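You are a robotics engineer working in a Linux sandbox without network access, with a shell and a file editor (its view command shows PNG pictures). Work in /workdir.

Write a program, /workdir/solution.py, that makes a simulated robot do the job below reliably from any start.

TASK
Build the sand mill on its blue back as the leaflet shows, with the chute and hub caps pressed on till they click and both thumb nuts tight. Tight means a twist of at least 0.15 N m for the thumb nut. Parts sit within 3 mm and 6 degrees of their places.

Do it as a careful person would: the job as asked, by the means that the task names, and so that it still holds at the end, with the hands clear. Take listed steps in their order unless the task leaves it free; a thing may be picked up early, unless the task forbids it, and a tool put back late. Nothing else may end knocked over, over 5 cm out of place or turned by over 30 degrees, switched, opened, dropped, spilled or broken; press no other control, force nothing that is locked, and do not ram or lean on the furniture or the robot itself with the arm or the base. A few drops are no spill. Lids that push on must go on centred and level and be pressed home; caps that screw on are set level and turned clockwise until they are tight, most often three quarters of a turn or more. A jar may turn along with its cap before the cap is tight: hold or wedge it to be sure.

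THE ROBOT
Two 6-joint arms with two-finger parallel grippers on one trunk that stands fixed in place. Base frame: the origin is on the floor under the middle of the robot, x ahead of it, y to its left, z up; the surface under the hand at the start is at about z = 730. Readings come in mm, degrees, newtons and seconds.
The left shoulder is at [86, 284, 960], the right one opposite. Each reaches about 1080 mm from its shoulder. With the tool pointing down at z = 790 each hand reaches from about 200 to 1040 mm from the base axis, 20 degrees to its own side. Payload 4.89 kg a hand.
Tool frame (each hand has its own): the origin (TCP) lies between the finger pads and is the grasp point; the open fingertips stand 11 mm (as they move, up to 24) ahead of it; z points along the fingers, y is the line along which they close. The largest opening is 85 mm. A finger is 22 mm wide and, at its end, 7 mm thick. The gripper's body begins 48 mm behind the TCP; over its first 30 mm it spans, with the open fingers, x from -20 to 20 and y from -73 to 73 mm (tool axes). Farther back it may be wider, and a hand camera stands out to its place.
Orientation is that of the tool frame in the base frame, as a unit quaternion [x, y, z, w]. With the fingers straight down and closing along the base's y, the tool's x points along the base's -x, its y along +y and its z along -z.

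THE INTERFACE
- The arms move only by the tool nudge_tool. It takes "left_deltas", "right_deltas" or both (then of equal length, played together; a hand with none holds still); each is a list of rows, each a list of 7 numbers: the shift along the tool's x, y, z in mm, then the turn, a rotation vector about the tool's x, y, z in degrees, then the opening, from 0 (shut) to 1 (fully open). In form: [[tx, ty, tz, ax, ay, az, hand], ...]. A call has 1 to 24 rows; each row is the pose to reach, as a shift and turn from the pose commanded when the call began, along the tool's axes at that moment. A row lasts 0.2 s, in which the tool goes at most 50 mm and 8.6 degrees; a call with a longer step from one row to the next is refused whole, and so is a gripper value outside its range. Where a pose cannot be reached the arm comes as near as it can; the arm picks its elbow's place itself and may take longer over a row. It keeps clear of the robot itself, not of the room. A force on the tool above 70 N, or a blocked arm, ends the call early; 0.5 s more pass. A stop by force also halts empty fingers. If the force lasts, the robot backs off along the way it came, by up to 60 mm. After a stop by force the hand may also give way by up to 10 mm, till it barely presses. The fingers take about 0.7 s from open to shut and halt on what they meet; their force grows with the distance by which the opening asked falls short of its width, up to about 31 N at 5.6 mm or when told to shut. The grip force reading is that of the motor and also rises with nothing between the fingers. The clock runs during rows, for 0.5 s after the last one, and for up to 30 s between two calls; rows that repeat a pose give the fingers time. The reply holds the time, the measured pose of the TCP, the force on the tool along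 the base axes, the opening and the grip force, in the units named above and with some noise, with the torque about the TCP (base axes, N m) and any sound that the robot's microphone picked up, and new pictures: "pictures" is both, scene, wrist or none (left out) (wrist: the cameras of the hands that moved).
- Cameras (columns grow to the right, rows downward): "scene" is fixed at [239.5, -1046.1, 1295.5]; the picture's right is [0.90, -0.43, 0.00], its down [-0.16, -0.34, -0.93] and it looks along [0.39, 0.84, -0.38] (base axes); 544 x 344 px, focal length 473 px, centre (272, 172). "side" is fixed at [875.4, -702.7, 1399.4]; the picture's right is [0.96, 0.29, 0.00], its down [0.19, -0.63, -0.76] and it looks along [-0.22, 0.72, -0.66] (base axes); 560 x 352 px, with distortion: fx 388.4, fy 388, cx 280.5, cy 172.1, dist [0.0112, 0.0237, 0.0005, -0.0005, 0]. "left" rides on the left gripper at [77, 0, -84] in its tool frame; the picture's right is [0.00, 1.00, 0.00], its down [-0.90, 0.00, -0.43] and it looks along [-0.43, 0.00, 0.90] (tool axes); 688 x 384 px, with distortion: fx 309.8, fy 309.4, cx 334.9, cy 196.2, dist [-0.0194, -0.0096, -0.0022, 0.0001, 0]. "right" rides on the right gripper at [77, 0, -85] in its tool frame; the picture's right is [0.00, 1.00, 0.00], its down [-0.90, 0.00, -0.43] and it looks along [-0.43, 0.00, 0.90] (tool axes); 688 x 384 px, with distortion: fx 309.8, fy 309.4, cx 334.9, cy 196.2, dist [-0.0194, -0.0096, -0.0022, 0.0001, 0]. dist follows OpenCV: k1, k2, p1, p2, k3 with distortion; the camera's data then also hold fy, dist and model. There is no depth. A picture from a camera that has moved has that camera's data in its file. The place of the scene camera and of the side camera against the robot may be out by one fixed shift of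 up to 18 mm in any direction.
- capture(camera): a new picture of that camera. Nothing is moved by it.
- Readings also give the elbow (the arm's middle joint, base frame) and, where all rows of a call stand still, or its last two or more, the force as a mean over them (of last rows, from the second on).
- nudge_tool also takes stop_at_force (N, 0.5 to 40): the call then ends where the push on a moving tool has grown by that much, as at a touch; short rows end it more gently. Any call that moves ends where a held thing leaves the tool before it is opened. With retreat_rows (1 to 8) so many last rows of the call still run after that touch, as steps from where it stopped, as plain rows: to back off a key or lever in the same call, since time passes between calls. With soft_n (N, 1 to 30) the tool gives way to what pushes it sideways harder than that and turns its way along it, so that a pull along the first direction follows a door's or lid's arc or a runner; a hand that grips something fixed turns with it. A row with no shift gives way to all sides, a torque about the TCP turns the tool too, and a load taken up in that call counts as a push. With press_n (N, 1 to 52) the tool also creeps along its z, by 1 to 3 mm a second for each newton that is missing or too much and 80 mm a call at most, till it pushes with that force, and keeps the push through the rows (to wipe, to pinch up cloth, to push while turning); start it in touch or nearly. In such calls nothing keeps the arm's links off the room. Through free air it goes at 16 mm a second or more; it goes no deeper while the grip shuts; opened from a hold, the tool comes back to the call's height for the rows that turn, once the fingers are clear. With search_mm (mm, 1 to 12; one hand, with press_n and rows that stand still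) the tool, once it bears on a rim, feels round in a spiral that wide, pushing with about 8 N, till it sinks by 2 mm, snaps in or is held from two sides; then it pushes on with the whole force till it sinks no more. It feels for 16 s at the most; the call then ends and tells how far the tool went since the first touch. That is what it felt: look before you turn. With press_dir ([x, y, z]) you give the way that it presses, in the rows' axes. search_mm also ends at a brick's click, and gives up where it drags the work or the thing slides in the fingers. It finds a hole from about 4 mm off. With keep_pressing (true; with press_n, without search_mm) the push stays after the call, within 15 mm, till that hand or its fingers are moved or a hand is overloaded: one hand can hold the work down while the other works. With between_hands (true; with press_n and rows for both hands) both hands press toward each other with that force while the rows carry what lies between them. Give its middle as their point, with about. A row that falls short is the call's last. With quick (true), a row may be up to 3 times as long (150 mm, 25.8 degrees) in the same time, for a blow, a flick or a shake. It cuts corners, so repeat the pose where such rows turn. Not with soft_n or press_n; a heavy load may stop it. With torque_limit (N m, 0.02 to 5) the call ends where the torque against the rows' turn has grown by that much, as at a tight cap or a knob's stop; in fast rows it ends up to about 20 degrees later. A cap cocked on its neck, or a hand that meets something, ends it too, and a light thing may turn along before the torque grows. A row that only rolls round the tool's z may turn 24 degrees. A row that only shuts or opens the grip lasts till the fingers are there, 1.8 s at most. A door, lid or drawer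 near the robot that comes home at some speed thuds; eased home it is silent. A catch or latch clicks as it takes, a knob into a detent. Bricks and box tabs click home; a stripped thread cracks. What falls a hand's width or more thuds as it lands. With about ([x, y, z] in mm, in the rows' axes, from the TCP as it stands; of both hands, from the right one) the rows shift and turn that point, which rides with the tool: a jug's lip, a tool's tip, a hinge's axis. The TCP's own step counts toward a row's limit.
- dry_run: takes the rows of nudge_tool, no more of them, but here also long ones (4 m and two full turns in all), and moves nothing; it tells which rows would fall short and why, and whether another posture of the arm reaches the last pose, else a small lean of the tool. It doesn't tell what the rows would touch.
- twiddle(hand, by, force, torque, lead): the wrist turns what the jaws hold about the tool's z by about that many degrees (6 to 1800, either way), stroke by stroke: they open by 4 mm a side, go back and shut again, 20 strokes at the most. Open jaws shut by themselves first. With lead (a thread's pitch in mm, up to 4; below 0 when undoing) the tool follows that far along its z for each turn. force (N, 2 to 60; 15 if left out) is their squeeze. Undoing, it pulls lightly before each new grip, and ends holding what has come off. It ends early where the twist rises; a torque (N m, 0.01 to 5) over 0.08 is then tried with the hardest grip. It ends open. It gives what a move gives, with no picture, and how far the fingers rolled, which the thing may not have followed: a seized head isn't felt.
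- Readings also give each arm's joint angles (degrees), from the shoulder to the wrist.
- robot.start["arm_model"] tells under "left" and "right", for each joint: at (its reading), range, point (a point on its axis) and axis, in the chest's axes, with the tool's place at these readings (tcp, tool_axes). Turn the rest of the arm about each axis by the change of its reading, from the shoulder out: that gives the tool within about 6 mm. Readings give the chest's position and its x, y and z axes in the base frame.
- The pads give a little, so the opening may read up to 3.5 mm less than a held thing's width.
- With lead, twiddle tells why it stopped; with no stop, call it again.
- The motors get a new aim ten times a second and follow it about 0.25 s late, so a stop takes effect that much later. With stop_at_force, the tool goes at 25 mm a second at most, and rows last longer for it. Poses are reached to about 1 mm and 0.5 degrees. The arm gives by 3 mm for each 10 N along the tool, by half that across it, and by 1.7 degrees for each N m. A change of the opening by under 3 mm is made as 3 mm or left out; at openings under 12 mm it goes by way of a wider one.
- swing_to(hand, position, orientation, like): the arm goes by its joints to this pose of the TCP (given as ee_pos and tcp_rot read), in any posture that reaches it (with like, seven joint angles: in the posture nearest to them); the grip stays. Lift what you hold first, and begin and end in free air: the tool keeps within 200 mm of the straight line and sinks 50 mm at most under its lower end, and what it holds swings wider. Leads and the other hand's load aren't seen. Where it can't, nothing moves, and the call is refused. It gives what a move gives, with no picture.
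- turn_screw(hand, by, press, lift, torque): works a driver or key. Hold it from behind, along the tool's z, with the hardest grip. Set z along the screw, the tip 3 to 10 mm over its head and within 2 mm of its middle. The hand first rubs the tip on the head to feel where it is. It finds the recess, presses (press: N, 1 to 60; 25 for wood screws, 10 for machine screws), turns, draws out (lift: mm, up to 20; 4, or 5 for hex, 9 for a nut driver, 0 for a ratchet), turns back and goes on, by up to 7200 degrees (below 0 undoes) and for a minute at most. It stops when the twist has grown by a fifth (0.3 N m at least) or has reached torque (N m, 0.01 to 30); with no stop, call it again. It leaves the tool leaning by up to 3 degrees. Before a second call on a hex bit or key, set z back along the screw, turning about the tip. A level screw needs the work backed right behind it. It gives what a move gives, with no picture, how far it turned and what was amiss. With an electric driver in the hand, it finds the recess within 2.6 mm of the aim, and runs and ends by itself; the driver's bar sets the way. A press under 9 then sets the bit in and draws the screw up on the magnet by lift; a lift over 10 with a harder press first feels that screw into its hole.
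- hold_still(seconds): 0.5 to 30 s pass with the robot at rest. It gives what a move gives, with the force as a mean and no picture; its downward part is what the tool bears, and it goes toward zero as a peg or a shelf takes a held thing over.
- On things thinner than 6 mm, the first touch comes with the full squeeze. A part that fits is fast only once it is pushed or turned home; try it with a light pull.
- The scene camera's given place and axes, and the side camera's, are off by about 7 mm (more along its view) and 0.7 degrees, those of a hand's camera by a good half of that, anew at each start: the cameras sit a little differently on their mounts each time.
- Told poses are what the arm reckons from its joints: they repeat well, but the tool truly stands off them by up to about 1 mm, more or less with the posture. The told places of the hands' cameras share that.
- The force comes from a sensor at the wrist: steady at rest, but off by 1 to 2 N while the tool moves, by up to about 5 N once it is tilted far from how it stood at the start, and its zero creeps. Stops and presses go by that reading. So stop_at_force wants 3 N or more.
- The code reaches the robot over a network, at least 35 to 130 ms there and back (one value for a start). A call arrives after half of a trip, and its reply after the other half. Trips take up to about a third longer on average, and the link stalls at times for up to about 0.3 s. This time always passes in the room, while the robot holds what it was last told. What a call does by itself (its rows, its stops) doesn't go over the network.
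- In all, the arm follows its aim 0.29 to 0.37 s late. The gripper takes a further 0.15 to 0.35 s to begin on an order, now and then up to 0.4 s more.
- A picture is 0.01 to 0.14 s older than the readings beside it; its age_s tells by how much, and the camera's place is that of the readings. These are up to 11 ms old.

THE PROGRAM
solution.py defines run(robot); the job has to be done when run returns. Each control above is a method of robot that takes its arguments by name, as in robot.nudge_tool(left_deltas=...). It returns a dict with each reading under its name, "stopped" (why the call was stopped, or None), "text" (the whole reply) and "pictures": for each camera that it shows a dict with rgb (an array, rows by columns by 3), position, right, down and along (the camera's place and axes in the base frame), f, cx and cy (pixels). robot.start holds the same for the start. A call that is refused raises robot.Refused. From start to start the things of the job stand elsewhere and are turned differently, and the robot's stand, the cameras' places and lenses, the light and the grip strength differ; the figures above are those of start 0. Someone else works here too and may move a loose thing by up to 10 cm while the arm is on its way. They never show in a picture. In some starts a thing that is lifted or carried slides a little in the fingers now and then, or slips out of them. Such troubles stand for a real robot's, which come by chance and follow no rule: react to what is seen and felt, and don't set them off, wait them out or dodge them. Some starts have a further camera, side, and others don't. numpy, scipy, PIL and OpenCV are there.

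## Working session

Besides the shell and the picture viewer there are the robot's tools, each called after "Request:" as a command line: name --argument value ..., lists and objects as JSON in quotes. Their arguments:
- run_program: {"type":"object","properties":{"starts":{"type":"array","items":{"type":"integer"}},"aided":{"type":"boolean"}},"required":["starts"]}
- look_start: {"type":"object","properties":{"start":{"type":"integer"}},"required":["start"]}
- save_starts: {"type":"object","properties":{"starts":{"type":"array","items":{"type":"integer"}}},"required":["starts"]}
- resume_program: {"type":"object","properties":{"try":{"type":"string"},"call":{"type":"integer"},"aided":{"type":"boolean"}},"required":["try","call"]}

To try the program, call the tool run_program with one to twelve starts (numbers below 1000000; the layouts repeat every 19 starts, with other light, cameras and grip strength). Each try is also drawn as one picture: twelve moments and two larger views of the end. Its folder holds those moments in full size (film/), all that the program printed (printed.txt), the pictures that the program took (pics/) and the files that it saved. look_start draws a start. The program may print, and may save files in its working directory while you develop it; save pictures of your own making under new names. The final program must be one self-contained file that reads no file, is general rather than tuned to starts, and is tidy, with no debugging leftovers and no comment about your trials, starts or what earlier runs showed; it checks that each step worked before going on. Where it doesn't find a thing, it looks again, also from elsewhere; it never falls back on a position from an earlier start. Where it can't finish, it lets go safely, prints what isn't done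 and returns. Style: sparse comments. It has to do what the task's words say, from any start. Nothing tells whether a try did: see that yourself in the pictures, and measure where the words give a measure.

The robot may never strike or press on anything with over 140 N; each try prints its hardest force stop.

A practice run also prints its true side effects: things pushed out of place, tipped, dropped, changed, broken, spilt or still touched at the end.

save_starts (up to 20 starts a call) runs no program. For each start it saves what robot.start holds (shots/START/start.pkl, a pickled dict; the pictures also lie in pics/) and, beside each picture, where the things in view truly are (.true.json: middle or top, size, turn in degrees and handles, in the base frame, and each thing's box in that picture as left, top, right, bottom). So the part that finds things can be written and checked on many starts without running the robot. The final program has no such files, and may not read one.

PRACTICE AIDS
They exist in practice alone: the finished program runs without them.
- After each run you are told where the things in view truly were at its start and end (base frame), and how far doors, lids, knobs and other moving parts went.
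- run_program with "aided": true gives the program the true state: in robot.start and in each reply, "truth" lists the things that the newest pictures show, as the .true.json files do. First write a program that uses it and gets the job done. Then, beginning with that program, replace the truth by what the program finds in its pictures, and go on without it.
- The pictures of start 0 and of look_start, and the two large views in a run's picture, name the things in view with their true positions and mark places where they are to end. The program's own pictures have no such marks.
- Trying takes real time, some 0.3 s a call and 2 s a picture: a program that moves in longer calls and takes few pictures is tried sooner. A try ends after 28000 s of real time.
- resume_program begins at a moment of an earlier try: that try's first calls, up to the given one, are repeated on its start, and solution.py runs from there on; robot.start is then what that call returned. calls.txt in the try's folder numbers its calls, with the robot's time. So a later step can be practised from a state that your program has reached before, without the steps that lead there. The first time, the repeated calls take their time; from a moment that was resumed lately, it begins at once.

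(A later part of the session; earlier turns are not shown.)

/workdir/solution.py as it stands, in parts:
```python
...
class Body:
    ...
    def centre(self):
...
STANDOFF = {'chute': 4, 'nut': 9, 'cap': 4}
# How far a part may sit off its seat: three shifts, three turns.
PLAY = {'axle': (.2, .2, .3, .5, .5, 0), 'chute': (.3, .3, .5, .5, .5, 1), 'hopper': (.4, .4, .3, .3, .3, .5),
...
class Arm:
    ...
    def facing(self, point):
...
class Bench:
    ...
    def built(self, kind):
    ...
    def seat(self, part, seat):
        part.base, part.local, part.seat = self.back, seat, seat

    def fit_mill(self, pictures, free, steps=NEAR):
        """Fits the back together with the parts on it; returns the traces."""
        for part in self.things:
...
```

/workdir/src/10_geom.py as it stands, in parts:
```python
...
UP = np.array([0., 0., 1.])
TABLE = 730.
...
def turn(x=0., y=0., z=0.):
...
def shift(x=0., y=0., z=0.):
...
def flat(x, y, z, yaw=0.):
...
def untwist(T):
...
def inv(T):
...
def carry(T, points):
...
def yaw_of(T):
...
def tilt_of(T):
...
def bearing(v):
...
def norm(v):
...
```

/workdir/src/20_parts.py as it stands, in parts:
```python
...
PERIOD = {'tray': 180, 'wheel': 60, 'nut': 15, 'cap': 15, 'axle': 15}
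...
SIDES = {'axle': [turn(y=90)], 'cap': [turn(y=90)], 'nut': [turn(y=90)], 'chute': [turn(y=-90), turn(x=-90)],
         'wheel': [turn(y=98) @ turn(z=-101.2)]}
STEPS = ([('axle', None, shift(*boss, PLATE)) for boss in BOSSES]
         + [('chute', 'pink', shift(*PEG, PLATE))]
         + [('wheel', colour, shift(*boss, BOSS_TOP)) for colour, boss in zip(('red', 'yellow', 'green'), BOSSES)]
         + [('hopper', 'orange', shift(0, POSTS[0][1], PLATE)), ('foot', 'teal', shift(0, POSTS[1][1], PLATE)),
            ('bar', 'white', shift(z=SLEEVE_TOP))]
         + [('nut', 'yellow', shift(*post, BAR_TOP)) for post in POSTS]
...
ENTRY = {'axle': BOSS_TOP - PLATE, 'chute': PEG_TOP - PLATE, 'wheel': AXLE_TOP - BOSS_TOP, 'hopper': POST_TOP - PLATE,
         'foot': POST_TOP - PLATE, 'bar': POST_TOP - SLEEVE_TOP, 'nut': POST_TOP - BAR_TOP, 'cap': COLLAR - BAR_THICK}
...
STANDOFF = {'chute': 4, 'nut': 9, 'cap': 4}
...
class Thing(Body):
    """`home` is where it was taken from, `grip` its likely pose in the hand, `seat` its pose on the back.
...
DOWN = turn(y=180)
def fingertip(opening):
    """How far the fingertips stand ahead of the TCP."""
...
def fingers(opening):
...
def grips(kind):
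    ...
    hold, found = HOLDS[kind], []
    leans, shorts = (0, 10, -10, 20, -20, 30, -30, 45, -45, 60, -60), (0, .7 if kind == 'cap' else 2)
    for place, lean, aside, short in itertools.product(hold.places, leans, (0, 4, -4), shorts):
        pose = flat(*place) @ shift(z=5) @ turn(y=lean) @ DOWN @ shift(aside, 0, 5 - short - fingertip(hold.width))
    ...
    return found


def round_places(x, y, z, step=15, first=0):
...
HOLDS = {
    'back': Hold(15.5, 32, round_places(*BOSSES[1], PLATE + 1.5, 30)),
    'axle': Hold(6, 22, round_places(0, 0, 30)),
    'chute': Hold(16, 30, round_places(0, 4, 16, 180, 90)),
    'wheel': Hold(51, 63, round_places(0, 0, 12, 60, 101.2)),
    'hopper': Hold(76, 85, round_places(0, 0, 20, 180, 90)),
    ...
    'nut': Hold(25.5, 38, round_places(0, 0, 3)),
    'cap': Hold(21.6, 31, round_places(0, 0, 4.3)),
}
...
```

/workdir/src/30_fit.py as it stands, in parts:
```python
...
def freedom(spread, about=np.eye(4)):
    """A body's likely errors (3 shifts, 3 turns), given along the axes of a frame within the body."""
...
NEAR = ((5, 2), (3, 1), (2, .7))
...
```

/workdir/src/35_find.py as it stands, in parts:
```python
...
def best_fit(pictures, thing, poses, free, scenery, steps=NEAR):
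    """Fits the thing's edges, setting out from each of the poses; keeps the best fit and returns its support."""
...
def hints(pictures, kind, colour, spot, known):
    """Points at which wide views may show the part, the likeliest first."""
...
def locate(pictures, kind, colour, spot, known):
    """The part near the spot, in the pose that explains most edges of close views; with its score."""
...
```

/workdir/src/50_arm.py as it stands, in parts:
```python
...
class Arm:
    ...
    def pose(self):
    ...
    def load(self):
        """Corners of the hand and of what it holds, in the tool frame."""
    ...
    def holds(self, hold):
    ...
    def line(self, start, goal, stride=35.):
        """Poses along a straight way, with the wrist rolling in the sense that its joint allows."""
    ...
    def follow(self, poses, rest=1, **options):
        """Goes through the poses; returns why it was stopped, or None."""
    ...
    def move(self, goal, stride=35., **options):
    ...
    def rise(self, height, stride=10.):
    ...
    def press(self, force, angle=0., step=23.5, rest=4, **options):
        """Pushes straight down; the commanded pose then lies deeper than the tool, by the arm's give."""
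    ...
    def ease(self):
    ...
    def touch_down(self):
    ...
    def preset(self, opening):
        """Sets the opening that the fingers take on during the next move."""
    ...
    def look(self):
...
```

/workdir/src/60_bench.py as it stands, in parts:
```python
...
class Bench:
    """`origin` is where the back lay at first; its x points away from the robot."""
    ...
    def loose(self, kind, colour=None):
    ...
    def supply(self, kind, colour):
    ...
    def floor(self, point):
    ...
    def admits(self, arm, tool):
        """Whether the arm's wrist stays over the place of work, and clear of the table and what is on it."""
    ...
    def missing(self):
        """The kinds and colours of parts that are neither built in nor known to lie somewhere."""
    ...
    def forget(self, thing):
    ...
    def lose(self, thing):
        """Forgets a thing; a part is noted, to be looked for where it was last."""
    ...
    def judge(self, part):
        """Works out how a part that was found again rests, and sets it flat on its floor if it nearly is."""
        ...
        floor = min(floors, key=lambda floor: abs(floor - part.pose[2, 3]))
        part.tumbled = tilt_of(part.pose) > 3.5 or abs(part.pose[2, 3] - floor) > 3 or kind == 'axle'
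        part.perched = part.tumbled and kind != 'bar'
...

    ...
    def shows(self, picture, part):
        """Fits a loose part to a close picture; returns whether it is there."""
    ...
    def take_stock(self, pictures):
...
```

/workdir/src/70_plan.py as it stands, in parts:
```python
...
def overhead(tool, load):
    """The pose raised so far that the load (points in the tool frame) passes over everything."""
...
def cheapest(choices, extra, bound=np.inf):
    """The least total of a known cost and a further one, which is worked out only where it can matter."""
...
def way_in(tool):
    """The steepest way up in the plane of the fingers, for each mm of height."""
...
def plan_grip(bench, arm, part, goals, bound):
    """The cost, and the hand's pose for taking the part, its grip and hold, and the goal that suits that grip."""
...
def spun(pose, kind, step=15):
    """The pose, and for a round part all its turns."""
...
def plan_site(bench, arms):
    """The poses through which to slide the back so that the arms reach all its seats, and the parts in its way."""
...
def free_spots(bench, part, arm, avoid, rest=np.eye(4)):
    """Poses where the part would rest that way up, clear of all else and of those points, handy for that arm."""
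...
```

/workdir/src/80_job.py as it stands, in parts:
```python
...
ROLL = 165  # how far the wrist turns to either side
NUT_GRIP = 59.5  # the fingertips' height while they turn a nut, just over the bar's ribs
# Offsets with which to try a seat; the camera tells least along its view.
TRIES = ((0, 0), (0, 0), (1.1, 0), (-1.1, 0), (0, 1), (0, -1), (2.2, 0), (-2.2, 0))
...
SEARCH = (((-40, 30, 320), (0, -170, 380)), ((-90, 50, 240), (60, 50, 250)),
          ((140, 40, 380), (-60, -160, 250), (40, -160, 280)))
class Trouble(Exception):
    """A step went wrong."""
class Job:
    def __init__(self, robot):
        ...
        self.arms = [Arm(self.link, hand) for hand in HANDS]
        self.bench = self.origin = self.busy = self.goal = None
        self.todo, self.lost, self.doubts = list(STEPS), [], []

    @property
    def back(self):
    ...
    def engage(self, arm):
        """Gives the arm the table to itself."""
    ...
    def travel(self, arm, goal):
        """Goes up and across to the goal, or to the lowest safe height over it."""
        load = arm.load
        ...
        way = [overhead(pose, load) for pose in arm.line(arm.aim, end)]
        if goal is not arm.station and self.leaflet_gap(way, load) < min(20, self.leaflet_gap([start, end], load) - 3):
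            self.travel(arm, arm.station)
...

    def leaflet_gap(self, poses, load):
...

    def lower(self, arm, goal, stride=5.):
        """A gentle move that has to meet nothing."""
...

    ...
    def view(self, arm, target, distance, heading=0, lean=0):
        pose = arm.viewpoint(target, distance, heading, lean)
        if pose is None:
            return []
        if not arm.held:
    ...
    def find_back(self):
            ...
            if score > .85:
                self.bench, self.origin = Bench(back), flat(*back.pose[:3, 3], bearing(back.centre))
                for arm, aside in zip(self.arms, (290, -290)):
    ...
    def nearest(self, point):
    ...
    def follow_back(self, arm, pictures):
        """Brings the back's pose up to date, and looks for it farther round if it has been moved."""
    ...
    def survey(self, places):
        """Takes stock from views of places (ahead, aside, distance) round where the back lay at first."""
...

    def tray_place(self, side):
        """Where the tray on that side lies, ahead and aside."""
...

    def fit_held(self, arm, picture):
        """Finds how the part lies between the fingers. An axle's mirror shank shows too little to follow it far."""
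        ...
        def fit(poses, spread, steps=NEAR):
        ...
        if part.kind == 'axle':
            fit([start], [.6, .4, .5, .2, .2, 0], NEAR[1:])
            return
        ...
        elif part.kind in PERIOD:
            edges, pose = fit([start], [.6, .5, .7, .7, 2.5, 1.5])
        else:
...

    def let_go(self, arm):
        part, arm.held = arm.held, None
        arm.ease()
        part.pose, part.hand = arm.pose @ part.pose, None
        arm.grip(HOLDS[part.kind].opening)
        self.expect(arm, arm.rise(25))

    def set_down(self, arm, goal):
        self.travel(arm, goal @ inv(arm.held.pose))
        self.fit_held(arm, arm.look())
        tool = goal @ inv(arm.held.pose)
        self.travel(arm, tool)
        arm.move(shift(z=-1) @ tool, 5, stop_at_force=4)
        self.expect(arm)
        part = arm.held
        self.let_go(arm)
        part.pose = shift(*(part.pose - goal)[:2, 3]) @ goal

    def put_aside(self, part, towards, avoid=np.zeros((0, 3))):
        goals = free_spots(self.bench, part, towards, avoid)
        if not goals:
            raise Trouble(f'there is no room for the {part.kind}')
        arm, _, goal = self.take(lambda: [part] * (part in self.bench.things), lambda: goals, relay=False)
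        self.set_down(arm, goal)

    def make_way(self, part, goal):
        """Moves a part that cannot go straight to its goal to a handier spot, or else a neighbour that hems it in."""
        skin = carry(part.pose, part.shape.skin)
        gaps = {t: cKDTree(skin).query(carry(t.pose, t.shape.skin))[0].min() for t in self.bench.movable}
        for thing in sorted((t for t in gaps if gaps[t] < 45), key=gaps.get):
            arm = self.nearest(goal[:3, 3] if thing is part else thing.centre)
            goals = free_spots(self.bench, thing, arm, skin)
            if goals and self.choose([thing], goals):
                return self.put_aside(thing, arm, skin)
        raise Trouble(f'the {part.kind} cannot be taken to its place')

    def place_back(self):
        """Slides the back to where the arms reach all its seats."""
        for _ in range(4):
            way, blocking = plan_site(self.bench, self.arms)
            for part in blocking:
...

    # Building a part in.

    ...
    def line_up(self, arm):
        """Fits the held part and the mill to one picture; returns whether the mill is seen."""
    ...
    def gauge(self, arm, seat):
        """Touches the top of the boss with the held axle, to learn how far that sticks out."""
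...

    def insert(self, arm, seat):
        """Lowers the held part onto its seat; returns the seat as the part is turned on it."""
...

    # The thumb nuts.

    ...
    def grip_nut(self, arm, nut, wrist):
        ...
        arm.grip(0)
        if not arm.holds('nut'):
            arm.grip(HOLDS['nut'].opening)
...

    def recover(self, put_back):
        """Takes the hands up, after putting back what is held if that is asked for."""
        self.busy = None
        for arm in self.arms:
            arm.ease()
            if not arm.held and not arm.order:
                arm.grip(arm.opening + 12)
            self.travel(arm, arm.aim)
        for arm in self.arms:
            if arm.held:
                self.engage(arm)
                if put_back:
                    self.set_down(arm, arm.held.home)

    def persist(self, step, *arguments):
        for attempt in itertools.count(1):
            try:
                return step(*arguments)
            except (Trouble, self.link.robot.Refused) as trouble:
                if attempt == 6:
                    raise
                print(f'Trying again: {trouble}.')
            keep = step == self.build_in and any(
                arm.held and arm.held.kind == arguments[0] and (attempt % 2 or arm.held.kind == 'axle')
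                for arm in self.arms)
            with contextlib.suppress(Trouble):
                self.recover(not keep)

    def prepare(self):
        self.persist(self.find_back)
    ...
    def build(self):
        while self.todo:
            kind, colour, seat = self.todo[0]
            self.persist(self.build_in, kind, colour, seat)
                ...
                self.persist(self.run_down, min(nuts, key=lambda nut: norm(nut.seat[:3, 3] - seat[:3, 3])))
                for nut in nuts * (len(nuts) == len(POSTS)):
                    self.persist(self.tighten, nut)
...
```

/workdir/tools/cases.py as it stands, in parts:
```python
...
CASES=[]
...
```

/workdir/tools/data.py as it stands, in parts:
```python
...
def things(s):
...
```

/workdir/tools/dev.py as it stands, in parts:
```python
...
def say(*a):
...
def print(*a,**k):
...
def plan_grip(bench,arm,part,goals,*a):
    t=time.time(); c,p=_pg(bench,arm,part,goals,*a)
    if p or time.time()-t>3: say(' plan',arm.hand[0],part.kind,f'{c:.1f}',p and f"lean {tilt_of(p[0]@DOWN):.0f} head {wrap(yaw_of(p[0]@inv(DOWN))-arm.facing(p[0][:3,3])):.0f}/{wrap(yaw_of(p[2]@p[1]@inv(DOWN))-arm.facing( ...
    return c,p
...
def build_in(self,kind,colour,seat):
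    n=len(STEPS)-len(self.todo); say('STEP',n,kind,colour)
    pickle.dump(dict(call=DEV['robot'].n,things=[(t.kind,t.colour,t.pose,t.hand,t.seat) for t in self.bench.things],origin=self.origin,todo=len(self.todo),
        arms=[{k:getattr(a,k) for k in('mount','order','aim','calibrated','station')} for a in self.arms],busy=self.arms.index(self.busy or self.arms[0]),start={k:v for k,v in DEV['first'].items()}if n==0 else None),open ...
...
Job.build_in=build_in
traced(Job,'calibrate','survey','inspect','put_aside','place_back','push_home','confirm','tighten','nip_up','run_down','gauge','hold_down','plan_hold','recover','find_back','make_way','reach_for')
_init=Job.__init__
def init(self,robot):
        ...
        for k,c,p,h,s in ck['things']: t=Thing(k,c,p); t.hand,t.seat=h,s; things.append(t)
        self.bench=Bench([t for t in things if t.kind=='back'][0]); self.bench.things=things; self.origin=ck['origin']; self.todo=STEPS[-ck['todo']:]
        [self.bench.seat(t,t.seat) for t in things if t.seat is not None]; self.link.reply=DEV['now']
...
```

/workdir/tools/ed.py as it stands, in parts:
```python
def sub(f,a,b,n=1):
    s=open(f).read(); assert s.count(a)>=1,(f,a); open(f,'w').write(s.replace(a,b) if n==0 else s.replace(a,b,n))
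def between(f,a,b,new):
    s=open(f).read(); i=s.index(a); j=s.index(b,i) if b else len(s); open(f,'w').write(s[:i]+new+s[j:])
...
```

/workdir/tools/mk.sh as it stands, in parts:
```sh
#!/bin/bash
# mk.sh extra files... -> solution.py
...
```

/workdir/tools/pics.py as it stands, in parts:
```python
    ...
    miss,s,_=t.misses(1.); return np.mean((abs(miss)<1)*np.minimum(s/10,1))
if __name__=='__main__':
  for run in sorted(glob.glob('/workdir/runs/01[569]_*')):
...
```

```bash
cd /workdir && cat > /tmp/e4.py <<'E'
exec(open('tools/ed.py').read())
sub(P,"(0, .7 if kind == 'cap' else 2)\n","(0,) if kind == 'cap' else (0, 2)\n")
sub(P,"round_places(0, 0, 4.3)","round_places(0, 0, 4.7)")
sub(J,"NUT_GRIP = 59.5","THREAD = 6  # how high over its seat a nut meets the thread\nNUT_GRIP = 59.5")
sub(J,"""        self.bench = self.origin = self.busy = self.goal = None
        self.todo, self.lost, self.doubts = list(STEPS), [], []
""","""        self.bench = self.busy = None
        self.todo, self.doubts = list(STEPS), []
""")
between(J,"        if goal is not arm.station and","    def lower(",'''        if self.bench and goal is not arm.station:
            passing, anyway = (self.bench.leaflet_gap(np.vstack([carry(pose, load) for pose in poses]))
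                               for poses in (way, [start, end]))
            if passing < min(20, anyway - 3):
                self.travel(arm, arm.station)
                way = [overhead(pose, load) for pose in arm.line(arm.aim, end)]
        self.expect(arm, arm.follow(way))
        if norm(arm.pose[:3, 3] - end[:3, 3]) > 10:
            raise Trouble(f'the {arm.hand} arm fell short')

    def expect(self, arm, stopped=None):
        """Raises Trouble if the hand has lost what it held, or if it was stopped."""
        if arm.held and arm.opening < arm.held.hold.least:
            part = self.release(arm)
            self.bench.lose(part)
            for socket in self.bench.loose('socket') * (part.kind == 'axle'):
                if norm(socket.pose[:2, 3] - part.pose[:2, 3]) < 10:
                    self.bench.forget(socket)
                    self.bench.things.append(Thing('stand', None, socket.pose))
            raise Trouble(f'the {part.kind} slipped out of the hand')
        if stopped:
            raise Trouble(f'the {arm.hand} arm was stopped: {stopped}')

    @staticmethod
    def release(arm):
        part, arm.held = arm.held, None
        part.pose, part.hand = arm.pose @ part.pose, None
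        return part

''')
sub(J,"        if pose is None:\n            return []","        if pose is None or self.bench and not self.bench.admits(arm, pose):\n            return []")
sub(J,"self.bench, self.origin = Bench(back), flat(*back.pose[:3, 3], bearing(back.centre))","self.bench = Bench(back)")
sub(J,"self.origin","self.bench.origin",0)
between(J,"    def tray_place(","    def fit_held(",'''    def look_for(self, kind, colour, spot):
        """Looks round the spot for a part that may lie any way up."""
        bench, arm = self.bench, self.nearest(spot)
        ahead, aside, _ = carry(inv(bench.origin), spot)
        aside = np.clip(aside, bench.tray_place(-1)[1] - 50, bench.tray_place(1)[1] + 50)
        middle = carry(bench.origin, [min(ahead, 120), aside, 0])
        self.engage(arm)
        pictures = self.view(arm, middle, 330) + self.view(arm, middle, 330, np.copysign(100, aside))
        if not pictures:
            return
        bench.take_stock(pictures)
        for point in hints(pictures, kind, colour, spot, bench.scenery)[:4 * ((kind, colour) in bench.missing())]:
            arm = self.nearest(point)
            self.engage(arm)
            close = [picture for heading, lean in ((0, 10), (110, 0), (-110, 0))
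                     for picture in self.view(arm, point, 190, heading, lean)]
            if len(close) > 1:
                score, part = locate(close, kind, colour, point, bench.scenery)
                if score > .9:
                    bench.judge(part)
                    bench.things.append(part)
                    return

    def search(self, wanted):
        """Looks for what was lost, and then all round until what is wanted has turned up."""
        bench = self.bench
        while bench.lost:
            part = bench.lost[0]
            if (part.kind, part.colour) in bench.missing():
                self.look_for(part.kind, part.colour, part.centre)
            bench.lost.remove(part)
        sides = (1, -1) if self.busy is self.arms[0] else (-1, 1)
        for places, side in itertools.product(SEARCH, sides):
            if wanted():
                return
            ahead, aside = bench.tray_place(side)
            self.survey([(ahead + farther, aside + side * out, distance) for farther, out, distance in places])
        for place, part in itertools.product([(0, 0), *map(bench.tray_place, sides)], bench.missing()):
            if not wanted() and part in bench.missing():
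                self.look_for(*part, carry(bench.origin, [*place, 0]))

    # Taking a part.

    def choose(self, parts, goals):
        """The best of the parts, the arm for it and its plan; or None."""
        def planning(choice, bound):
            arm, part = choice
            if part.kind == 'stand':
                part = Thing('axle', None, part.pose)
                self.bench.forget(choice[1])
            cost, plan = plan_grip(self.bench, arm, part, goals, bound)
            if part is not choice[1]:
                self.bench.things.append(choice[1])
            return cost, (*choice, plan)
        far = [(arm, part, max(arm.distance(part.centre), arm.distance(goals[0][:3, 3])))
               for arm in self.arms for part in parts]
        return cheapest([(max(distance - 850, 0) / 12 + 2 * (arm is not self.busy), (arm, part))
                         for arm, part, distance in far if distance < 1120],
                        planning, 100 if parts[0].tumbled else 45)[1]

    def inspect(self, arm, part, tool):
        """Looks at a loose part from above; returns whether it is there."""
        self.engage(arm)
        arm.preset(85)
        self.travel(arm, shift(z=60) @ tool)
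        picture = arm.look()
        self.bench.take_stock([picture])
        if part not in self.bench.things:
            return False
        if self.bench.shows(picture, part):
            return True
        if part is self.back:
            self.follow_back(arm, [])
        else:
            self.bench.lose(part)
        return False

    def reach_for(self, arm, part, tool, opening):
        """Brings the open fingers down round the part, unless a last look shows that it has moved."""
        self.engage(arm)
        arm.preset(opening)
        top, planned = carry(part.pose, part.shape.corners)[:, 2].max(), part.pose
        height = max(top + 12 - carry(tool, arm.load)[:, 2].min(), 15)
        hover = shift(*height * (way_in(tool) if part.tumbled else UP)) @ tool
        self.travel(arm, hover)
        self.lower(arm, hover)
        if part.tumbled:
            return self.feel_for(arm, part, tool)
        if not self.bench.shows(arm.look(), part):
            part.pose = planned
            return False
        moved = untwist(inv(planned) @ part.pose)
        if norm(moved[:3]) > 3 or norm(moved[3:]) > 3 and part.kind in ('wheel', *HOLDS.keys() - PERIOD):
            return False
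        tool = shift(*part.centre - carry(planned, part.shape.centre)) @ tool
        self.lower(arm, tool)
        return norm(arm.pose[:3, 3] - tool[:3, 3]) < 1.8

    def feel_for(self, arm, part, tool):
        """Goes down round a tumbled part; round a lying axle, till the fingertips touch the floor."""
        if arm.move(shift(z=-3 * (part.kind == 'axle')) @ tool, 2.5, rest=2, stop_at_force=3):
            arm.touch_down()
        there = norm(arm.pose[:3, 3] - tool[:3, 3]) < (5 if part.kind == 'axle' else 2.5)
        if not there:
            self.bench.lose(part)
        return there

    def pick_up(self, part, goals):
        """Grips the part so that it can be set at one of the goals; returns the arm, grip and goal, or None."""
        choice = self.choose([part], goals)
        if choice and not part.tumbled:
            arm, _, (tool, *_) = choice
            choice = self.inspect(arm, part, tool) and self.choose([part], goals)
        if choice:
            arm, _, (tool, grip, hold, goal) = choice
            if self.reach_for(arm, part, tool, hold.opening):
                self.grasp(arm, part, grip, hold)
                return arm, grip, goal
        return None

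    def grasp(self, arm, part, grip, hold):
        arm.grip(0)
        if part.kind == 'stand':
            self.bench.forget(part)
            self.bench.things.append(Thing('socket', None, part.pose))
            part = Thing('axle', None, part.pose)
            self.bench.things.append(part)
        if not arm.holds(hold):
            arm.grip(hold.opening)
            if part is not self.back:
                self.bench.lose(part)
            raise Trouble(f'the {part.kind} was not gripped')
        if part is not self.back:
            part.pose = part.grip = inv(grip)
            part.home, part.hand, part.hold, part.goal, part.taker = arm.pose @ part.pose, arm.hand, hold, None, arm
            arm.held = part
            self.expect(arm, arm.rise(20, 8))

    def fetch(self, kind, colour, seat):
        """Takes a part for that seat, a tumbled one first; returns the arm."""
        for _ in range(10):
            self.search(lambda: self.bench.supply(kind, colour))
            parts = self.bench.supply(kind, colour)
            parts = [part for part in parts if part.tumbled][:1] or parts
            if not parts:
                raise Trouble(f'the {kind} was not found')
            target = shift(z=STANDOFF.get(kind, 0) / 2) @ self.target(kind, seat)
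            choice = not parts[0].perched and self.choose(parts, spun(target, kind))
            if not choice:
                self.make_way(parts[0], target)
                continue
            taken = self.pick_up(choice[1], spun(target, kind))
            if taken:
                arm, _, goal = taken
                arm.held.goal = seat @ inv(target) @ goal
                return arm
        raise Trouble(f'the {kind} could not be taken')

''')
sub(J,"""            fit([start], [.6, .4, .5, .2, .2, 0], NEAR[1:])""","""            fit([start], [.6, .4, .5, .2, 1.5 if part.tumbled else .2, 0], NEAR[1:])""")
sub(J,"[.6, .5, .7, .7, 2.5, 1.5]","[.45, .5, .9, .7, 2.5, 1.5]")
between(J,"    def let_go(","    # Building a part in.",'''    def let_go(self, arm):
        arm.ease()
        arm.grip(self.release(arm).hold.opening)
        self.expect(arm, arm.rise(25))

    def set_down(self, arm, goal):
        part = arm.held
        self.travel(arm, goal @ inv(part.pose))
        self.fit_held(arm, arm.look())
        tool = goal @ inv(part.pose)
        self.travel(arm, tool)
        arm.move(shift(z=-1) @ tool, 5, stop_at_force=4)
        self.expect(arm)
        self.let_go(arm)
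        part.pose = shift(*(part.pose - goal)[:2, 3]) @ goal
        if part.tumbled:
            self.bench.lose(part)

    def put_aside(self, part, goals):
        taken = self.pick_up(part, goals)
        if taken:
            self.set_down(*taken[::2])

    def make_way(self, part, goal):
        """Moves a part that cannot go straight to its goal to a handier spot, or else a neighbour that hems it in.

        A tumbled part is set upright, or at first on its side."""
        skin = carry(part.pose, part.shape.skin)
        gaps = {t: cKDTree(skin).query(carry(t.pose, t.shape.skin))[0].min() for t in self.bench.movable}
        for thing in sorted((t for t in gaps if gaps[t] < 45), key=gaps.get):
            arm = self.nearest(goal[:3, 3] if thing is part else thing.centre)
            sides = sorted(SIDES.get(thing.kind, []), key=lambda side: side[2] @ thing.pose[2])
            for rest in [np.eye(4)] * (thing.kind != 'axle') + sides * thing.tumbled:
                goals = free_spots(self.bench, thing, arm, skin, rest)
                if goals and self.choose([thing], goals):
                    return self.put_aside(thing, goals)
        raise Trouble(f'the {part.kind} cannot be taken to its place')

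    def place_back(self):
        """Slides the back to where the arms reach all its seats."""
        for _ in range(8):
            self.search(lambda: not self.bench.missing())
            way, blocking = plan_site(self.bench, self.arms)
            if not way:
                return
            if blocking:
                swept = np.vstack([carry(pose, self.back.shape.skin) for pose in way[::2] + way[-1:]])
                goals = free_spots(self.bench, blocking[0], self.nearest(blocking[0].centre), swept)
                if goals:
                    self.put_aside(blocking[0], goals)
                continue
            taken = self.pick_up(self.back, way[-1:])
            if not taken:
                continue
            arm, grip, _ = taken
            arm.follow([pose @ grip for pose in way], stop_at_force=12)
            self.back.pose = flat(*(arm.pose @ inv(grip))[:2, 3], TABLE, yaw_of(arm.pose @ inv(grip)))
            arm.grip(HOLDS['back'].opening)
            self.follow_back(arm, self.view(arm, self.back.pose[:3, 3], 260))
            if norm(untwist(inv(way[-1]) @ self.back.pose)) < 12:
                return

''')
between(J,"    def insert(","    # The thumb nuts.",'''    def insert(self, arm, doubtful):
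        """Lowers the held part onto its seat. `doubtful` says that it may have slid in the fingers."""
        part = arm.held

        def target():
            return self.target(part.kind, part.goal)

        def over(height):
            turned = turn(z=yaw_of(inv(target()) @ tool @ part.pose) * (part.kind in PERIOD))
            return shift(z=height) @ target() @ turned @ inv(part.pose)

        def standoff():
            return (arm.pose @ part.pose)[2, 3] - target()[2, 3]

        def seated():
            self.expect(arm)
            if self.line_up(arm):
                error = inv(target()) @ arm.pose @ part.pose
                return norm(error[:2, 3]) < 2.5 and standoff() < STANDOFF.get(part.kind, 3) and tilt_of(error) < 6

        tool, entry, found = target() @ inv(part.pose), ENTRY[part.kind], False
        for attempt, (ahead, aside) in enumerate(TRIES):
            if part.kind == 'axle' and attempt == (0 if doubtful else 1):
                self.gauge(arm)
            if not found:
                self.travel(arm, over(entry + 5))
                picture = arm.look()
                self.fit_held(arm, picture)
                self.follow_back(arm, [picture])
                self.travel(arm, over(entry + 5))
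            self.lower(arm, over(entry + 5))
            found = self.line_up(arm)
            if found and norm(arm.pose[:3, 3] - over(entry + 5)[:3, 3]) > 1:
                self.lower(arm, over(entry + 5))
                found = self.line_up(arm)
            if not found:
                continue
            offset = shift(*carry(turn(z=yaw_of(arm.aim @ DOWN)), [ahead, aside, 0]))
            self.expect(arm, arm.move(offset @ over(entry + 3), rest=2))
            self.link.heard, idle = '', arm.force[2]
            heights = np.r_[np.arange(entry + 1, max(entry - 14, -3), -2), np.arange(entry - 16, -3, -4), -3]
            if arm.follow([offset @ over(height) for height in heights], stop_at_force=5) and part.kind == 'nut':
                arm.touch_down()
            if seated():
                return
            self.expect(arm, arm.move(shift(z=entry + 5 - standoff()) @ arm.aim, 5, rest=2))
            if arm.force[2] < idle - 2 and part.kind in STANDOFF:  # it has caught, and the mill hangs on it
                return arm.touch_down()
        raise Trouble(f'the {part.kind} did not go onto its seat')

    def clicked(self, arm=None, forces=()):
        """Presses ever harder until a click is heard; returns whether one was."""
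        for force in (*forces, None):
            if 'snap' in self.link.heard or 'click' in self.link.heard:
                return True
            if force:
                arm.press(force, rest=5)
        return False

    def push_home(self, part):
        """Presses on top of the part with the shut fingers."""
        arm, tool = part.taker, self.target(part.kind, part.goal) @ inv(part.grip)
        self.engage(arm)
        tool[:3, 3] = carry(part.pose, part.shape.high * UP) - fingertip(0) * tool[:3, 2]
        self.travel(arm, tool)
        arm.grip(0)
        self.lower(arm, shift(z=12) @ tool)
        arm.move(shift(z=-3) @ tool, 3, stop_at_force=5)
        if not self.clicked(arm, (20, 32, 45)):
            self.doubts.append(f'the {part.kind} was pressed on, but no click was heard')
        arm.ease()
        arm.rise(15)

    def confirm(self, part):
        """Whether a part that has left the hand is seen on its seat, from one side or another."""
        arm, seat = part.taker, inv(self.back.pose) @ self.target(part.kind, part.goal)
        self.bench.seat(part, shift(z=THREAD * (part.kind == 'nut')) @ seat)
        self.engage(arm)
        arm.preset(85)
        for heading in (None, 70, -70)[part.kind == 'axle':]:
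            if heading:
                pictures = self.view(arm, part.centre, 150, heading)
            else:
                self.travel(arm, shift(z=25) @ arm.aim)
                pictures = [arm.look()]
            if not pictures:
                continue
            self.follow_back(arm, pictures)
            seated = self.back.pose @ part.seat
            poses = spun(seated, part.kind, 8)[:8] if part.kind == 'wheel' else [part.pose]
            edges = best_fit(pictures, part, poses, freedom([1, 1, 1, 1, 1, 2]), self.bench.scenery)
            error = inv(seated) @ part.pose
            if edges > .6 and norm(error[:2, 3]) < 2.5 and error[2, 3] < 2.5:
                if part.kind in ('wheel', 'bar'):
                    part.seat = part.local
                return True
        part.local, part.base = self.back.pose @ part.seat, None
        self.bench.lose(part)
        return False

    def build_in(self, kind, colour, seat):
        bench = self.bench
        # A part may be on its seat already: it slipped there, or a look at it failed.
        part = next((t for t in bench.lost + [t for t in bench.things if t.base] if t.goal is not None and not t.done
                     and t.kind == kind and norm((t.pose - self.target(kind, seat))[:2, 3]) < 10), None)
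        if not (part and self.confirm(part)):
            holding = next((arm for arm in self.arms if arm.held), None)
            arm = holding or self.fetch(kind, colour, seat)
            part = arm.held
            self.insert(arm, holding or part.tumbled)
            if kind in CLICKING:
                self.clicked(arm, (14, 22))
            self.let_go(arm)
            if not self.confirm(part):
                raise Trouble(f'the {kind} is not on its seat')
        if kind in CLICKING and not self.clicked():
            self.push_home(part)
        return part

''')
E
python3 /tmp/e4.py && grep -n "def gauge" -A10 src/80_job.py
```

```text
426:    def gauge(self, arm, seat):
427-        """Touches the top of the boss with the held axle, to learn how far that sticks out."""
428-        part = arm.held
429-        tool = self.back.pose @ shift(x=5, z=ENTRY['axle']) @ seat @ inv(part.grip)
430-        self.travel(arm, tool)
431-        if arm.move(shift(z=-6) @ tool, 3, stop_at_force=4):
432-            self.expect(arm)
433-            part.pose = part.grip = part.grip @ shift(z=tool[2, 3] - arm.pose[2, 3] - .4)
434-
435-    def insert(self, arm, doubtful):
436-        """Lowers the held part onto its seat. `doubtful` says that it may have slid in the fingers."""
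```

```bash
cd /workdir && cat > /tmp/e5.py <<'E'
exec(open('tools/ed.py').read())
between(J,"    def gauge(","    def insert(",'''    def gauge(self, arm):
        """Touches the top of the boss with the held axle, to learn how far that sticks out."""
        part = arm.held
        tool = self.back.pose @ shift(x=5, z=ENTRY['axle']) @ part.goal @ inv(part.grip)
        self.travel(arm, tool)
        if arm.move(shift(z=-8) @ tool, 3, stop_at_force=4):
            self.expect(arm)
            arm.press(3)
            part.pose = part.grip = part.grip @ shift(z=tool[2, 3] - arm.pose[2, 3])
            arm.ease()
        self.expect(arm, arm.rise(12))

''')
sub(J,"""            if part.kind == 'axle' and attempt == (0 if doubtful else 1):
                self.gauge(arm)
            if not found:""","""            if not found:""")
sub(J,"""                self.travel(arm, over(entry + 5))
            self.lower(arm, over(entry + 5))
            found""","""                self.travel(arm, over(entry + 5))
            if part.kind == 'axle' and attempt == (0 if doubtful else 1):
                self.gauge(arm)
            self.lower(arm, over(entry + 5))
            found""")
between(J,"    def build_in(","    # The thumb nuts.",'''    def build_in(self, kind, colour, seat):
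        """Returns the part. One from an earlier attempt may still be in the hand, or have dropped onto the seat."""
        part = self.current
        landed = part and not part.hand and norm((part.pose - self.target(kind, seat))[:2, 3]) < 10
        if not (landed and self.confirm(part)):
            held = bool(part and part.hand)
            if not held:
                self.current = None
                part = self.current = self.fetch(kind, colour, seat)
            self.insert(part.taker, held or part.tumbled)
            if kind in CLICKING:
                self.clicked(part.taker, (14, 22))
            self.let_go(part.taker)
            if not self.confirm(part):
                raise Trouble(f'the {kind} is not on its seat')
        if kind in CLICKING and not self.clicked():
            self.push_home(part)
        self.current = None
        return part

''')
sub(J,"self.bench = self.busy = None","self.bench = self.busy = self.current = None")
sub(J,"a tumbled one first; returns the arm.","a tumbled one first, and returns it.")
sub(J,"""            taken = self.pick_up(choice[1], spun(target, kind))
            if taken:
                arm, _, goal = taken
                arm.held.goal = seat @ inv(target) @ goal
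                return arm
""","""            taken = self.pick_up(choice, spun(target, kind))
            if taken:
                arm, _, goal = taken
                arm.held.goal, self.link.heard = seat @ inv(target) @ goal, ''
                return arm.held
""")
between(J,"    def pick_up(","        if choice:\n            arm, _, (tool, grip, hold",'''    def pick_up(self, choice, goals):
        """Grips the chosen part so that it can be set at one of the goals; returns the arm, grip and goal, or None."""
        arm, part, (tool, *_) = choice
        if not part.tumbled:
            choice = self.inspect(arm, part, tool) and self.choose([part], goals)
''')
sub(J,"""            part.pose = part.grip = inv(grip)
            part.home, part.hand, part.hold, part.goal, part.taker = arm.pose @ part.pose, arm.hand, hold, None, arm
            arm.held = part
""","""            part.home = arm.pose @ inv(grip) if part.tumbled else part.pose
            part.pose = part.grip = inv(grip)
            arm.held, part.hand, part.hold, part.taker = part, arm.hand, hold, arm
""")
between(J,"    def put_aside(","    def make_way(",'''    def put_aside(self, part, goals):
        """Moves the part to one of the goals; returns whether there was a way to."""
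        choice = goals and self.choose([part], goals)
        taken = choice and self.pick_up(choice, goals)
        if taken:
            arm, _, goal = taken
            self.set_down(arm, goal)
        return bool(choice)

''')
sub(J,"""                goals = free_spots(self.bench, thing, arm, skin, rest)
                if goals and self.choose([thing], goals):
                    return self.put_aside(thing, goals)
""","""                if self.put_aside(thing, free_spots(self.bench, thing, arm, skin, rest)):
                    return
""")
between(J,"            self.search(lambda: not self.bench.missing())\n            way,","            arm, grip, _ = taken",'''            self.find_lost()
            way, blocking = plan_site(self.bench, self.arms)
            if blocking:
                part, swept = blocking[0], np.vstack([carry(pose, self.back.shape.skin) for pose in way[::2] + way[-1:]])
                if self.put_aside(part, free_spots(self.bench, part, self.nearest(part.centre), swept)):
                    continue
            choice = way and not blocking and self.choose([self.back], way[-1:])
            if not choice:
                return
            taken = self.pick_up(choice, way[-1:])
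            if not taken:
                continue
''')
between(J,"    def search(self, wanted):","        sides = (1, -1)",'''    def find_lost(self):
        while self.bench.lost:
            part = self.bench.lost[0]
            if (part.kind, part.colour) in self.bench.missing():
                self.look_for(part.kind, part.colour, part.centre)
            self.bench.lost.remove(part)

    def search(self, wanted):
        """Looks for what was lost, and then all round until what is wanted has turned up."""
        bench = self.bench
        self.find_lost()
''')
sub(J,"""        if not pictures:
            return
        bench.take_stock(pictures)
        for point in hints(pictures, kind, colour, spot, bench.scenery)[:4 * ((kind, colour) in bench.missing())]:""","""        bench.take_stock(pictures)
        if not pictures or (kind, colour) not in bench.missing():
            return
        for point in hints(pictures, kind, colour, spot, bench.scenery)[:4]:""")
sub(J,"""            if not wanted() and part in bench.missing():
                self.look_for(""","""            if not wanted():
                self.look_for(""")
between(J,"    def recover(","    def prepare(",'''    def recover(self, put_back):
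        """Takes the hands up, after putting back what is held if that is asked for."""
        self.busy = None
        for arm in self.arms:
            arm.ease()
            if not arm.held and not arm.order:
                arm.grip(arm.opening + 12)
            self.travel(arm, arm.aim)
        for arm in self.arms:
            if arm.held:
                self.engage(arm)
                if put_back or arm.held is not self.current:
                    self.set_down(arm, arm.held.home)

    def persist(self, step, *arguments):
        for attempt in itertools.count(1):
            try:
                return step(*arguments)
            except (Trouble, self.link.robot.Refused) as trouble:
                if attempt == 8:
                    raise
                print(f'Trying again: {trouble}.')
            for _ in range(2):
                with contextlib.suppress(Trouble):
                    self.recover(attempt % 2 == 0 and arguments[:1] != ('axle',))
                    break

''')
between(J,"            kind, colour, seat = self.todo[0]","                for nut in nuts *",'''            part = self.persist(self.build_in, *self.todo[0])
            if part.kind == 'nut':
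                nuts = self.bench.built('nut')
                self.persist(self.run_down, part)
''')
sub(J,"arm.holds('nut')","arm.holds(HOLDS['nut'])")
sub(P,"# How far a part may sit off","CLICKING = ('chute', 'cap')\n# How far a part may sit off")
sub(B,"""        part.base, part.local, part.seat = self.back, seat, seat
""","""        part.base, part.local, part.seat = self.back, seat, seat
        self.things += [part] * (part not in self.things)
        self.lost = [t for t in self.lost if t is not part]
""")
D='/workdir/tools/dev.py'
sub(D,"p[2]@p[1]@inv(DOWN))-arm.facing(p[2][:3,3])):.0f}\"","p[3]@p[1]@inv(DOWN))-arm.facing(p[3][:3,3])):.0f} goal lean {tilt_of(p[3]@p[1]@DOWN):.0f} w{p[2].width}\"")
sub(D,"origin=self.origin","origin=self.bench.origin"); sub(D,"self.origin=ck","self.bench.origin=ck")
sub(D,"'make_way','reach_for')","'make_way','reach_for','look_for','set_down','feel_for')\ntraced(Bench,'lose')\n_loc=locate\ndef locate(*a):\n    s,t=_loc(*a); say(' locate',f'{s:.2f}',t.kind,t.centre.round(1),f'tilt {tilt_of(t.pose):.0f}'); return s,t")
E
python3 /tmp/e5.py && tools/mk.sh && python3 -m pyflakes solution.py; awk 'length>120{print FILENAME": "FNR": "length}' src/*.py; grep -n "self.lost\|self.goal\|self.take(" src/80_job.py
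```

```text
src/35_find.py: 147: 127
src/35_find.py: 162: 121
src/35_find.py: 173: 126
src/80_job.py: 396: 121
python3.13: No module named pyflakes
```

```bash
cd /workdir && cat > tools/offline.py <<'E'
import sys,time; sys.path.insert(0,'/workdir/tools')
from cases import *
class R: pass
def job_at(run,n):
    r=R(); r.start=pickle.load(open(f'/workdir/runs/{run}/first.pkl','rb')); job=Job(r)
    p,T=load(run,n); job.bench=Bench([t for t in T if t.kind=='back'][0]); job.bench.things=T
    p0,T0=load(run,12); b0=[t for t in T0 if t.kind=='back'][0]; job.bench.origin=Bench(b0).origin
    job.bench.views=[load(run,k)[0] for k in range(3,15)]
    return job
def desc(c):
    arm,part,(tool,grip,hold,goal)=c
    return f"{arm.hand[0]} w{hold.width} lean {tilt_of(tool@DOWN):.0f}>{tilt_of(goal@grip@DOWN):.0f} to tilt {tilt_of(goal):.0f}"
def solve(job,part):
    b=job.bench; out=[]; seat=[s for k,c,s in STEPS if k==part.kind][0]
    def put(thing,goals):
        c=goals and job.choose([thing],goals)
        if c:
            out.append(('' if thing is part else 'NB '+thing.kind+' ')+desc(c)); thing.pose=c[2][3]; b.judge(thing)
        return bool(c)
    job.put_aside=put
    for _ in range(4):
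        if not part.tumbled: return out+['ok']
        c=not part.perched and job.choose([part],spun(b.back.pose@seat,part.kind))
        if c: return out+['SEAT '+desc(c)]
        try: job.make_way(part,b.back.pose@seat)
        except Trouble: return out+['FAIL']
    return out+['LOOP']
if __name__=='__main__':
    loc=pickle.load(open('/tmp/loc.pkl','rb'))
    for i in map(int,sys.argv[1:]):
        run,kind,col,n0,n1,spot,tr=CASES[i]; job=job_at(run,n0)
        if i in loc: part=Thing(kind,col,loc[i])
        else: part=locate([load(run,n)[0] for n in range(n0+1,n1+1)],kind,col,np.array(tr['centre']),job.bench.scenery)[1]
        job.bench.judge(part); job.bench.things.append(part); t=time.time()
        if part.tumbled: print(i,kind,f'tilt {tilt_of(part.pose):.0f}',solve(job,part),f'{time.time()-t:.0f}s',flush=True)
E
export OMP_NUM_THREADS=1 OPENBLAS_NUM_THREADS=1; (timeout 550 python3 tools/offline.py $(seq 0 27) > /tmp/o1.txt 2>&1 &) ; timeout 550 python3 tools/offline.py $(seq 28 55) > /tmp/o2.txt 2>&1; sleep 5; cat /tmp/o1.txt /tmp/o2.txt | cut -c1-200
```

```text
Traceback (most recent call last):
  File "/workdir/tools/offline.py", line 35, in <module>
    if part.tumbled: print(i,kind,f'tilt {tilt_of(part.pose):.0f}',solve(job,part),f'{time.time()-t:.0f}s',flush=True)
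                                                                   ~~~~~^^^^^^^^^^
  File "/workdir/tools/offline.py", line 25, in solve
    try: job.make_way(part,b.back.pose@seat)
         ~~~~~~~~~~~~^^^^^^^^^^^^^^^^^^^^^^^
  File "src", line 2028, in make_way
TypeError: can't multiply sequence by non-int of type 'numpy.bool'
Traceback (most recent call last):
  File "/workdir/tools/offline.py", line 35, in <module>
    if part.tumbled: print(i,kind,f'tilt {tilt_of(part.pose):.0f}',solve(job,part),f'{time.time()-t:.0f}s',flush=True)
                                                                   ~~~~~^^^^^^^^^^
  File "/workdir/tools/offline.py", line 25, in solve
    try: job.make_way(part,b.back.pose@seat)
         ~~~~~~~~~~~~^^^^^^^^^^^^^^^^^^^^^^^
  File "src", line 2028, in make_way
TypeError: can't multiply sequence by non-int of type 'numpy.bool'
```

```bash
cd /workdir && python3 - <<'E'
exec(open('tools/ed.py').read())
sub(B,"part.tumbled = tilt_of(part.pose) > 3.5 or abs(part.pose[2, 3] - floor) > 3 or kind == 'axle'","part.tumbled = bool(tilt_of(part.pose) > 3.5 or abs(part.pose[2, 3] - floor) > 3 or kind == 'axle')")
E
export OMP_NUM_THREADS=1 OPENBLAS_NUM_THREADS=1; (timeout 550 python3 tools/offline.py $(seq 0 27) > /tmp/o1.txt 2>&1 &) ; timeout 550 python3 tools/offline.py $(seq 28 55) > /tmp/o2.txt 2>&1; sleep 5; cat /tmp/o1.txt /tmp/o2.txt | cut -c1-200
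```

```text
0 cap tilt 86 ['l w21.6 lean 0>4 to tilt 90', 'l w21.6 lean 0>0 to tilt 90', 'l w21.6 lean 0>0 to tilt 90', 'l w21.6 lean 0>0 to tilt 90', 'LOOP'] 5s
1 axle tilt 90 ['SEAT r w6 lean 20>70 to tilt 0'] 1s
3 axle tilt 90 ['SEAT r w6 lean 20>70 to tilt 0'] 1s
5 axle tilt 90 ['l w6 lean 0>0 to tilt 90', 'l w6 lean 0>0 to tilt 90', 'l w6 lean 0>0 to tilt 90', 'l w6 lean 0>0 to tilt 90', 'LOOP'] 20s
6 chute tilt 90 ['r w2.7 lean 54>40 to tilt 0', 'ok'] 3s
7 bar tilt 4 ['SEAT r w14.8 lean 2>4 to tilt 0'] 0s
8 wheel tilt 98 ['l w51 lean 40>58 to tilt 0', 'ok'] 3s
9 wheel tilt 97 ['l w51 lean 2>1 to tilt 98', 'l w51 lean 0>0 to tilt 98', 'l w51 lean 0>0 to tilt 98', 'l w51 lean 0>0 to tilt 98', 'LOOP'] 10s
11 hopper tilt 90 ['NB foot r w4.8 lean 0>0 to tilt 0', 'FAIL'] 3s
12 foot tilt 90 ['FAIL'] 2s
14 axle tilt 90 ['l w6 lean 0>0 to tilt 90', 'l w6 lean 0>0 to tilt 90', 'l w6 lean 0>0 to tilt 90', 'l w6 lean 0>0 to tilt 90', 'LOOP'] 28s
15 cap tilt 155 ['l w21.6 lean 12>68 to tilt 90', 'l w21.6 lean 20>70 to tilt 0', 'ok'] 3s
16 axle tilt 90 ['l w6 lean 0>0 to tilt 90', 'l w6 lean 0>0 to tilt 90', 'l w6 lean 0>0 to tilt 90', 'l w6 lean 0>0 to tilt 90', 'LOOP'] 35s
18 axle tilt 90 ['l w6 lean 0>0 to tilt 90', 'l w6 lean 0>0 to tilt 90', 'l w6 lean 0>0 to tilt 90', 'l w6 lean 0>0 to tilt 90', 'LOOP'] 30s
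19 chute tilt 90 ['r w32 lean 30>60 to tilt 0', 'ok'] 3s
21 bar tilt 7 ['SEAT r w14.8 lean 7>1 to tilt 0'] 1s
22 nut tilt 178 ['NB chute r w16 lean 30>30 to tilt 0', 'FAIL'] 6s
23 wheel tilt 7 ['l w51 lean 4>6 to tilt 0', 'ok'] 2s
25 wheel tilt 16 ['l w51 lean 12>4 to tilt 0', 'ok'] 2s
26 hopper tilt 13 ['r w76 lean 14>1 to tilt 0', 'ok'] 6s
27 foot tilt 89 ['NB chute r w16 lean 30>30 to tilt 0', 'FAIL'] 6s
28 axle tilt 90 ['l w6 lean 0>0 to tilt 90', 'r w6 lean 0>0 to tilt 90', 'r w6 lean 0>0 to tilt 90', 'r w6 lean 0>0 to tilt 90', 'LOOP'] 18s
29 cap tilt 180 ['r w21.6 lean 20>70 to tilt 90', 'r w21.6 lean 20>70 to tilt 0', 'ok'] 4s
30 axle tilt 90 ['r w6 lean 0>0 to tilt 90', 'r w6 lean 0>0 to tilt 90', 'r w6 lean 0>0 to tilt 90', 'r w6 lean 0>0 to tilt 90', 'LOOP'] 25s
31 cap tilt 21 ['r w21.6 lean 20>1 to tilt 0', 'ok'] 1s
32 axle tilt 90 ['l w6 lean 0>0 to tilt 90', 'r w6 lean 0>0 to tilt 90', 'r w6 lean 0>0 to tilt 90', 'r w6 lean 0>0 to tilt 90', 'LOOP'] 21s
34 nut tilt 180 ['FAIL'] 3s
35 bar tilt 13 ['SEAT r w14.8 lean 14>18 to tilt 0'] 0s
36 nut tilt 36 ['r w25.5 lean 10>26 to tilt 0', 'ok'] 1s
38 wheel tilt 22 ['r w51 lean 22>0 to tilt 0', 'ok'] 2s
39 hopper tilt 20 ['r w76 lean 0>20 to tilt 0', 'ok'] 2s
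40 foot tilt 75 ['l w13.8 lean 30>45 to tilt 0', 'ok'] 4s
42 axle tilt 90 ['l w6 lean 0>0 to tilt 90', 'l w6 lean 0>0 to tilt 90', 'l w6 lean 0>0 to tilt 90', 'l w6 lean 0>0 to tilt 90', 'LOOP'] 21s
44 axle tilt 90 ['l w6 lean 0>0 to tilt 90', 'l w6 lean 0>0 to tilt 90', 'l w6 lean 0>0 to tilt 90', 'l w6 lean 0>0 to tilt 90', 'LOOP'] 26s
45 cap tilt 179 ['FAIL'] 6s
46 axle tilt 90 ['l w6 lean 0>0 to tilt 90', 'l w6 lean 0>0 to tilt 90', 'l w6 lean 0>0 to tilt 90', 'l w6 lean 0>0 to tilt 90', 'LOOP'] 25s
47 chute tilt 90 ['NB bar r w14.8 lean 0>0 to tilt 0', 'FAIL'] 6s
48 nut tilt 179 ['NB bar r w14.8 lean 0>0 to tilt 0', 'NB bar r w14.8 lean 0>0 to tilt 0', 'NB bar r w14.8 lean 0>0 to tilt 0', 'NB bar r w14.8 lean 0>0 to tilt 0', 'LOOP'] 10s
51 wheel tilt 98 ['l w51 lean 50>48 to tilt 0', 'ok'] 4s
52 wheel tilt 4 ['l w51 lean 0>4 to tilt 0', 'ok'] 2s
55 foot tilt 89 ['r w76 lean 41>49 to tilt 0', 'ok'] 5s
```

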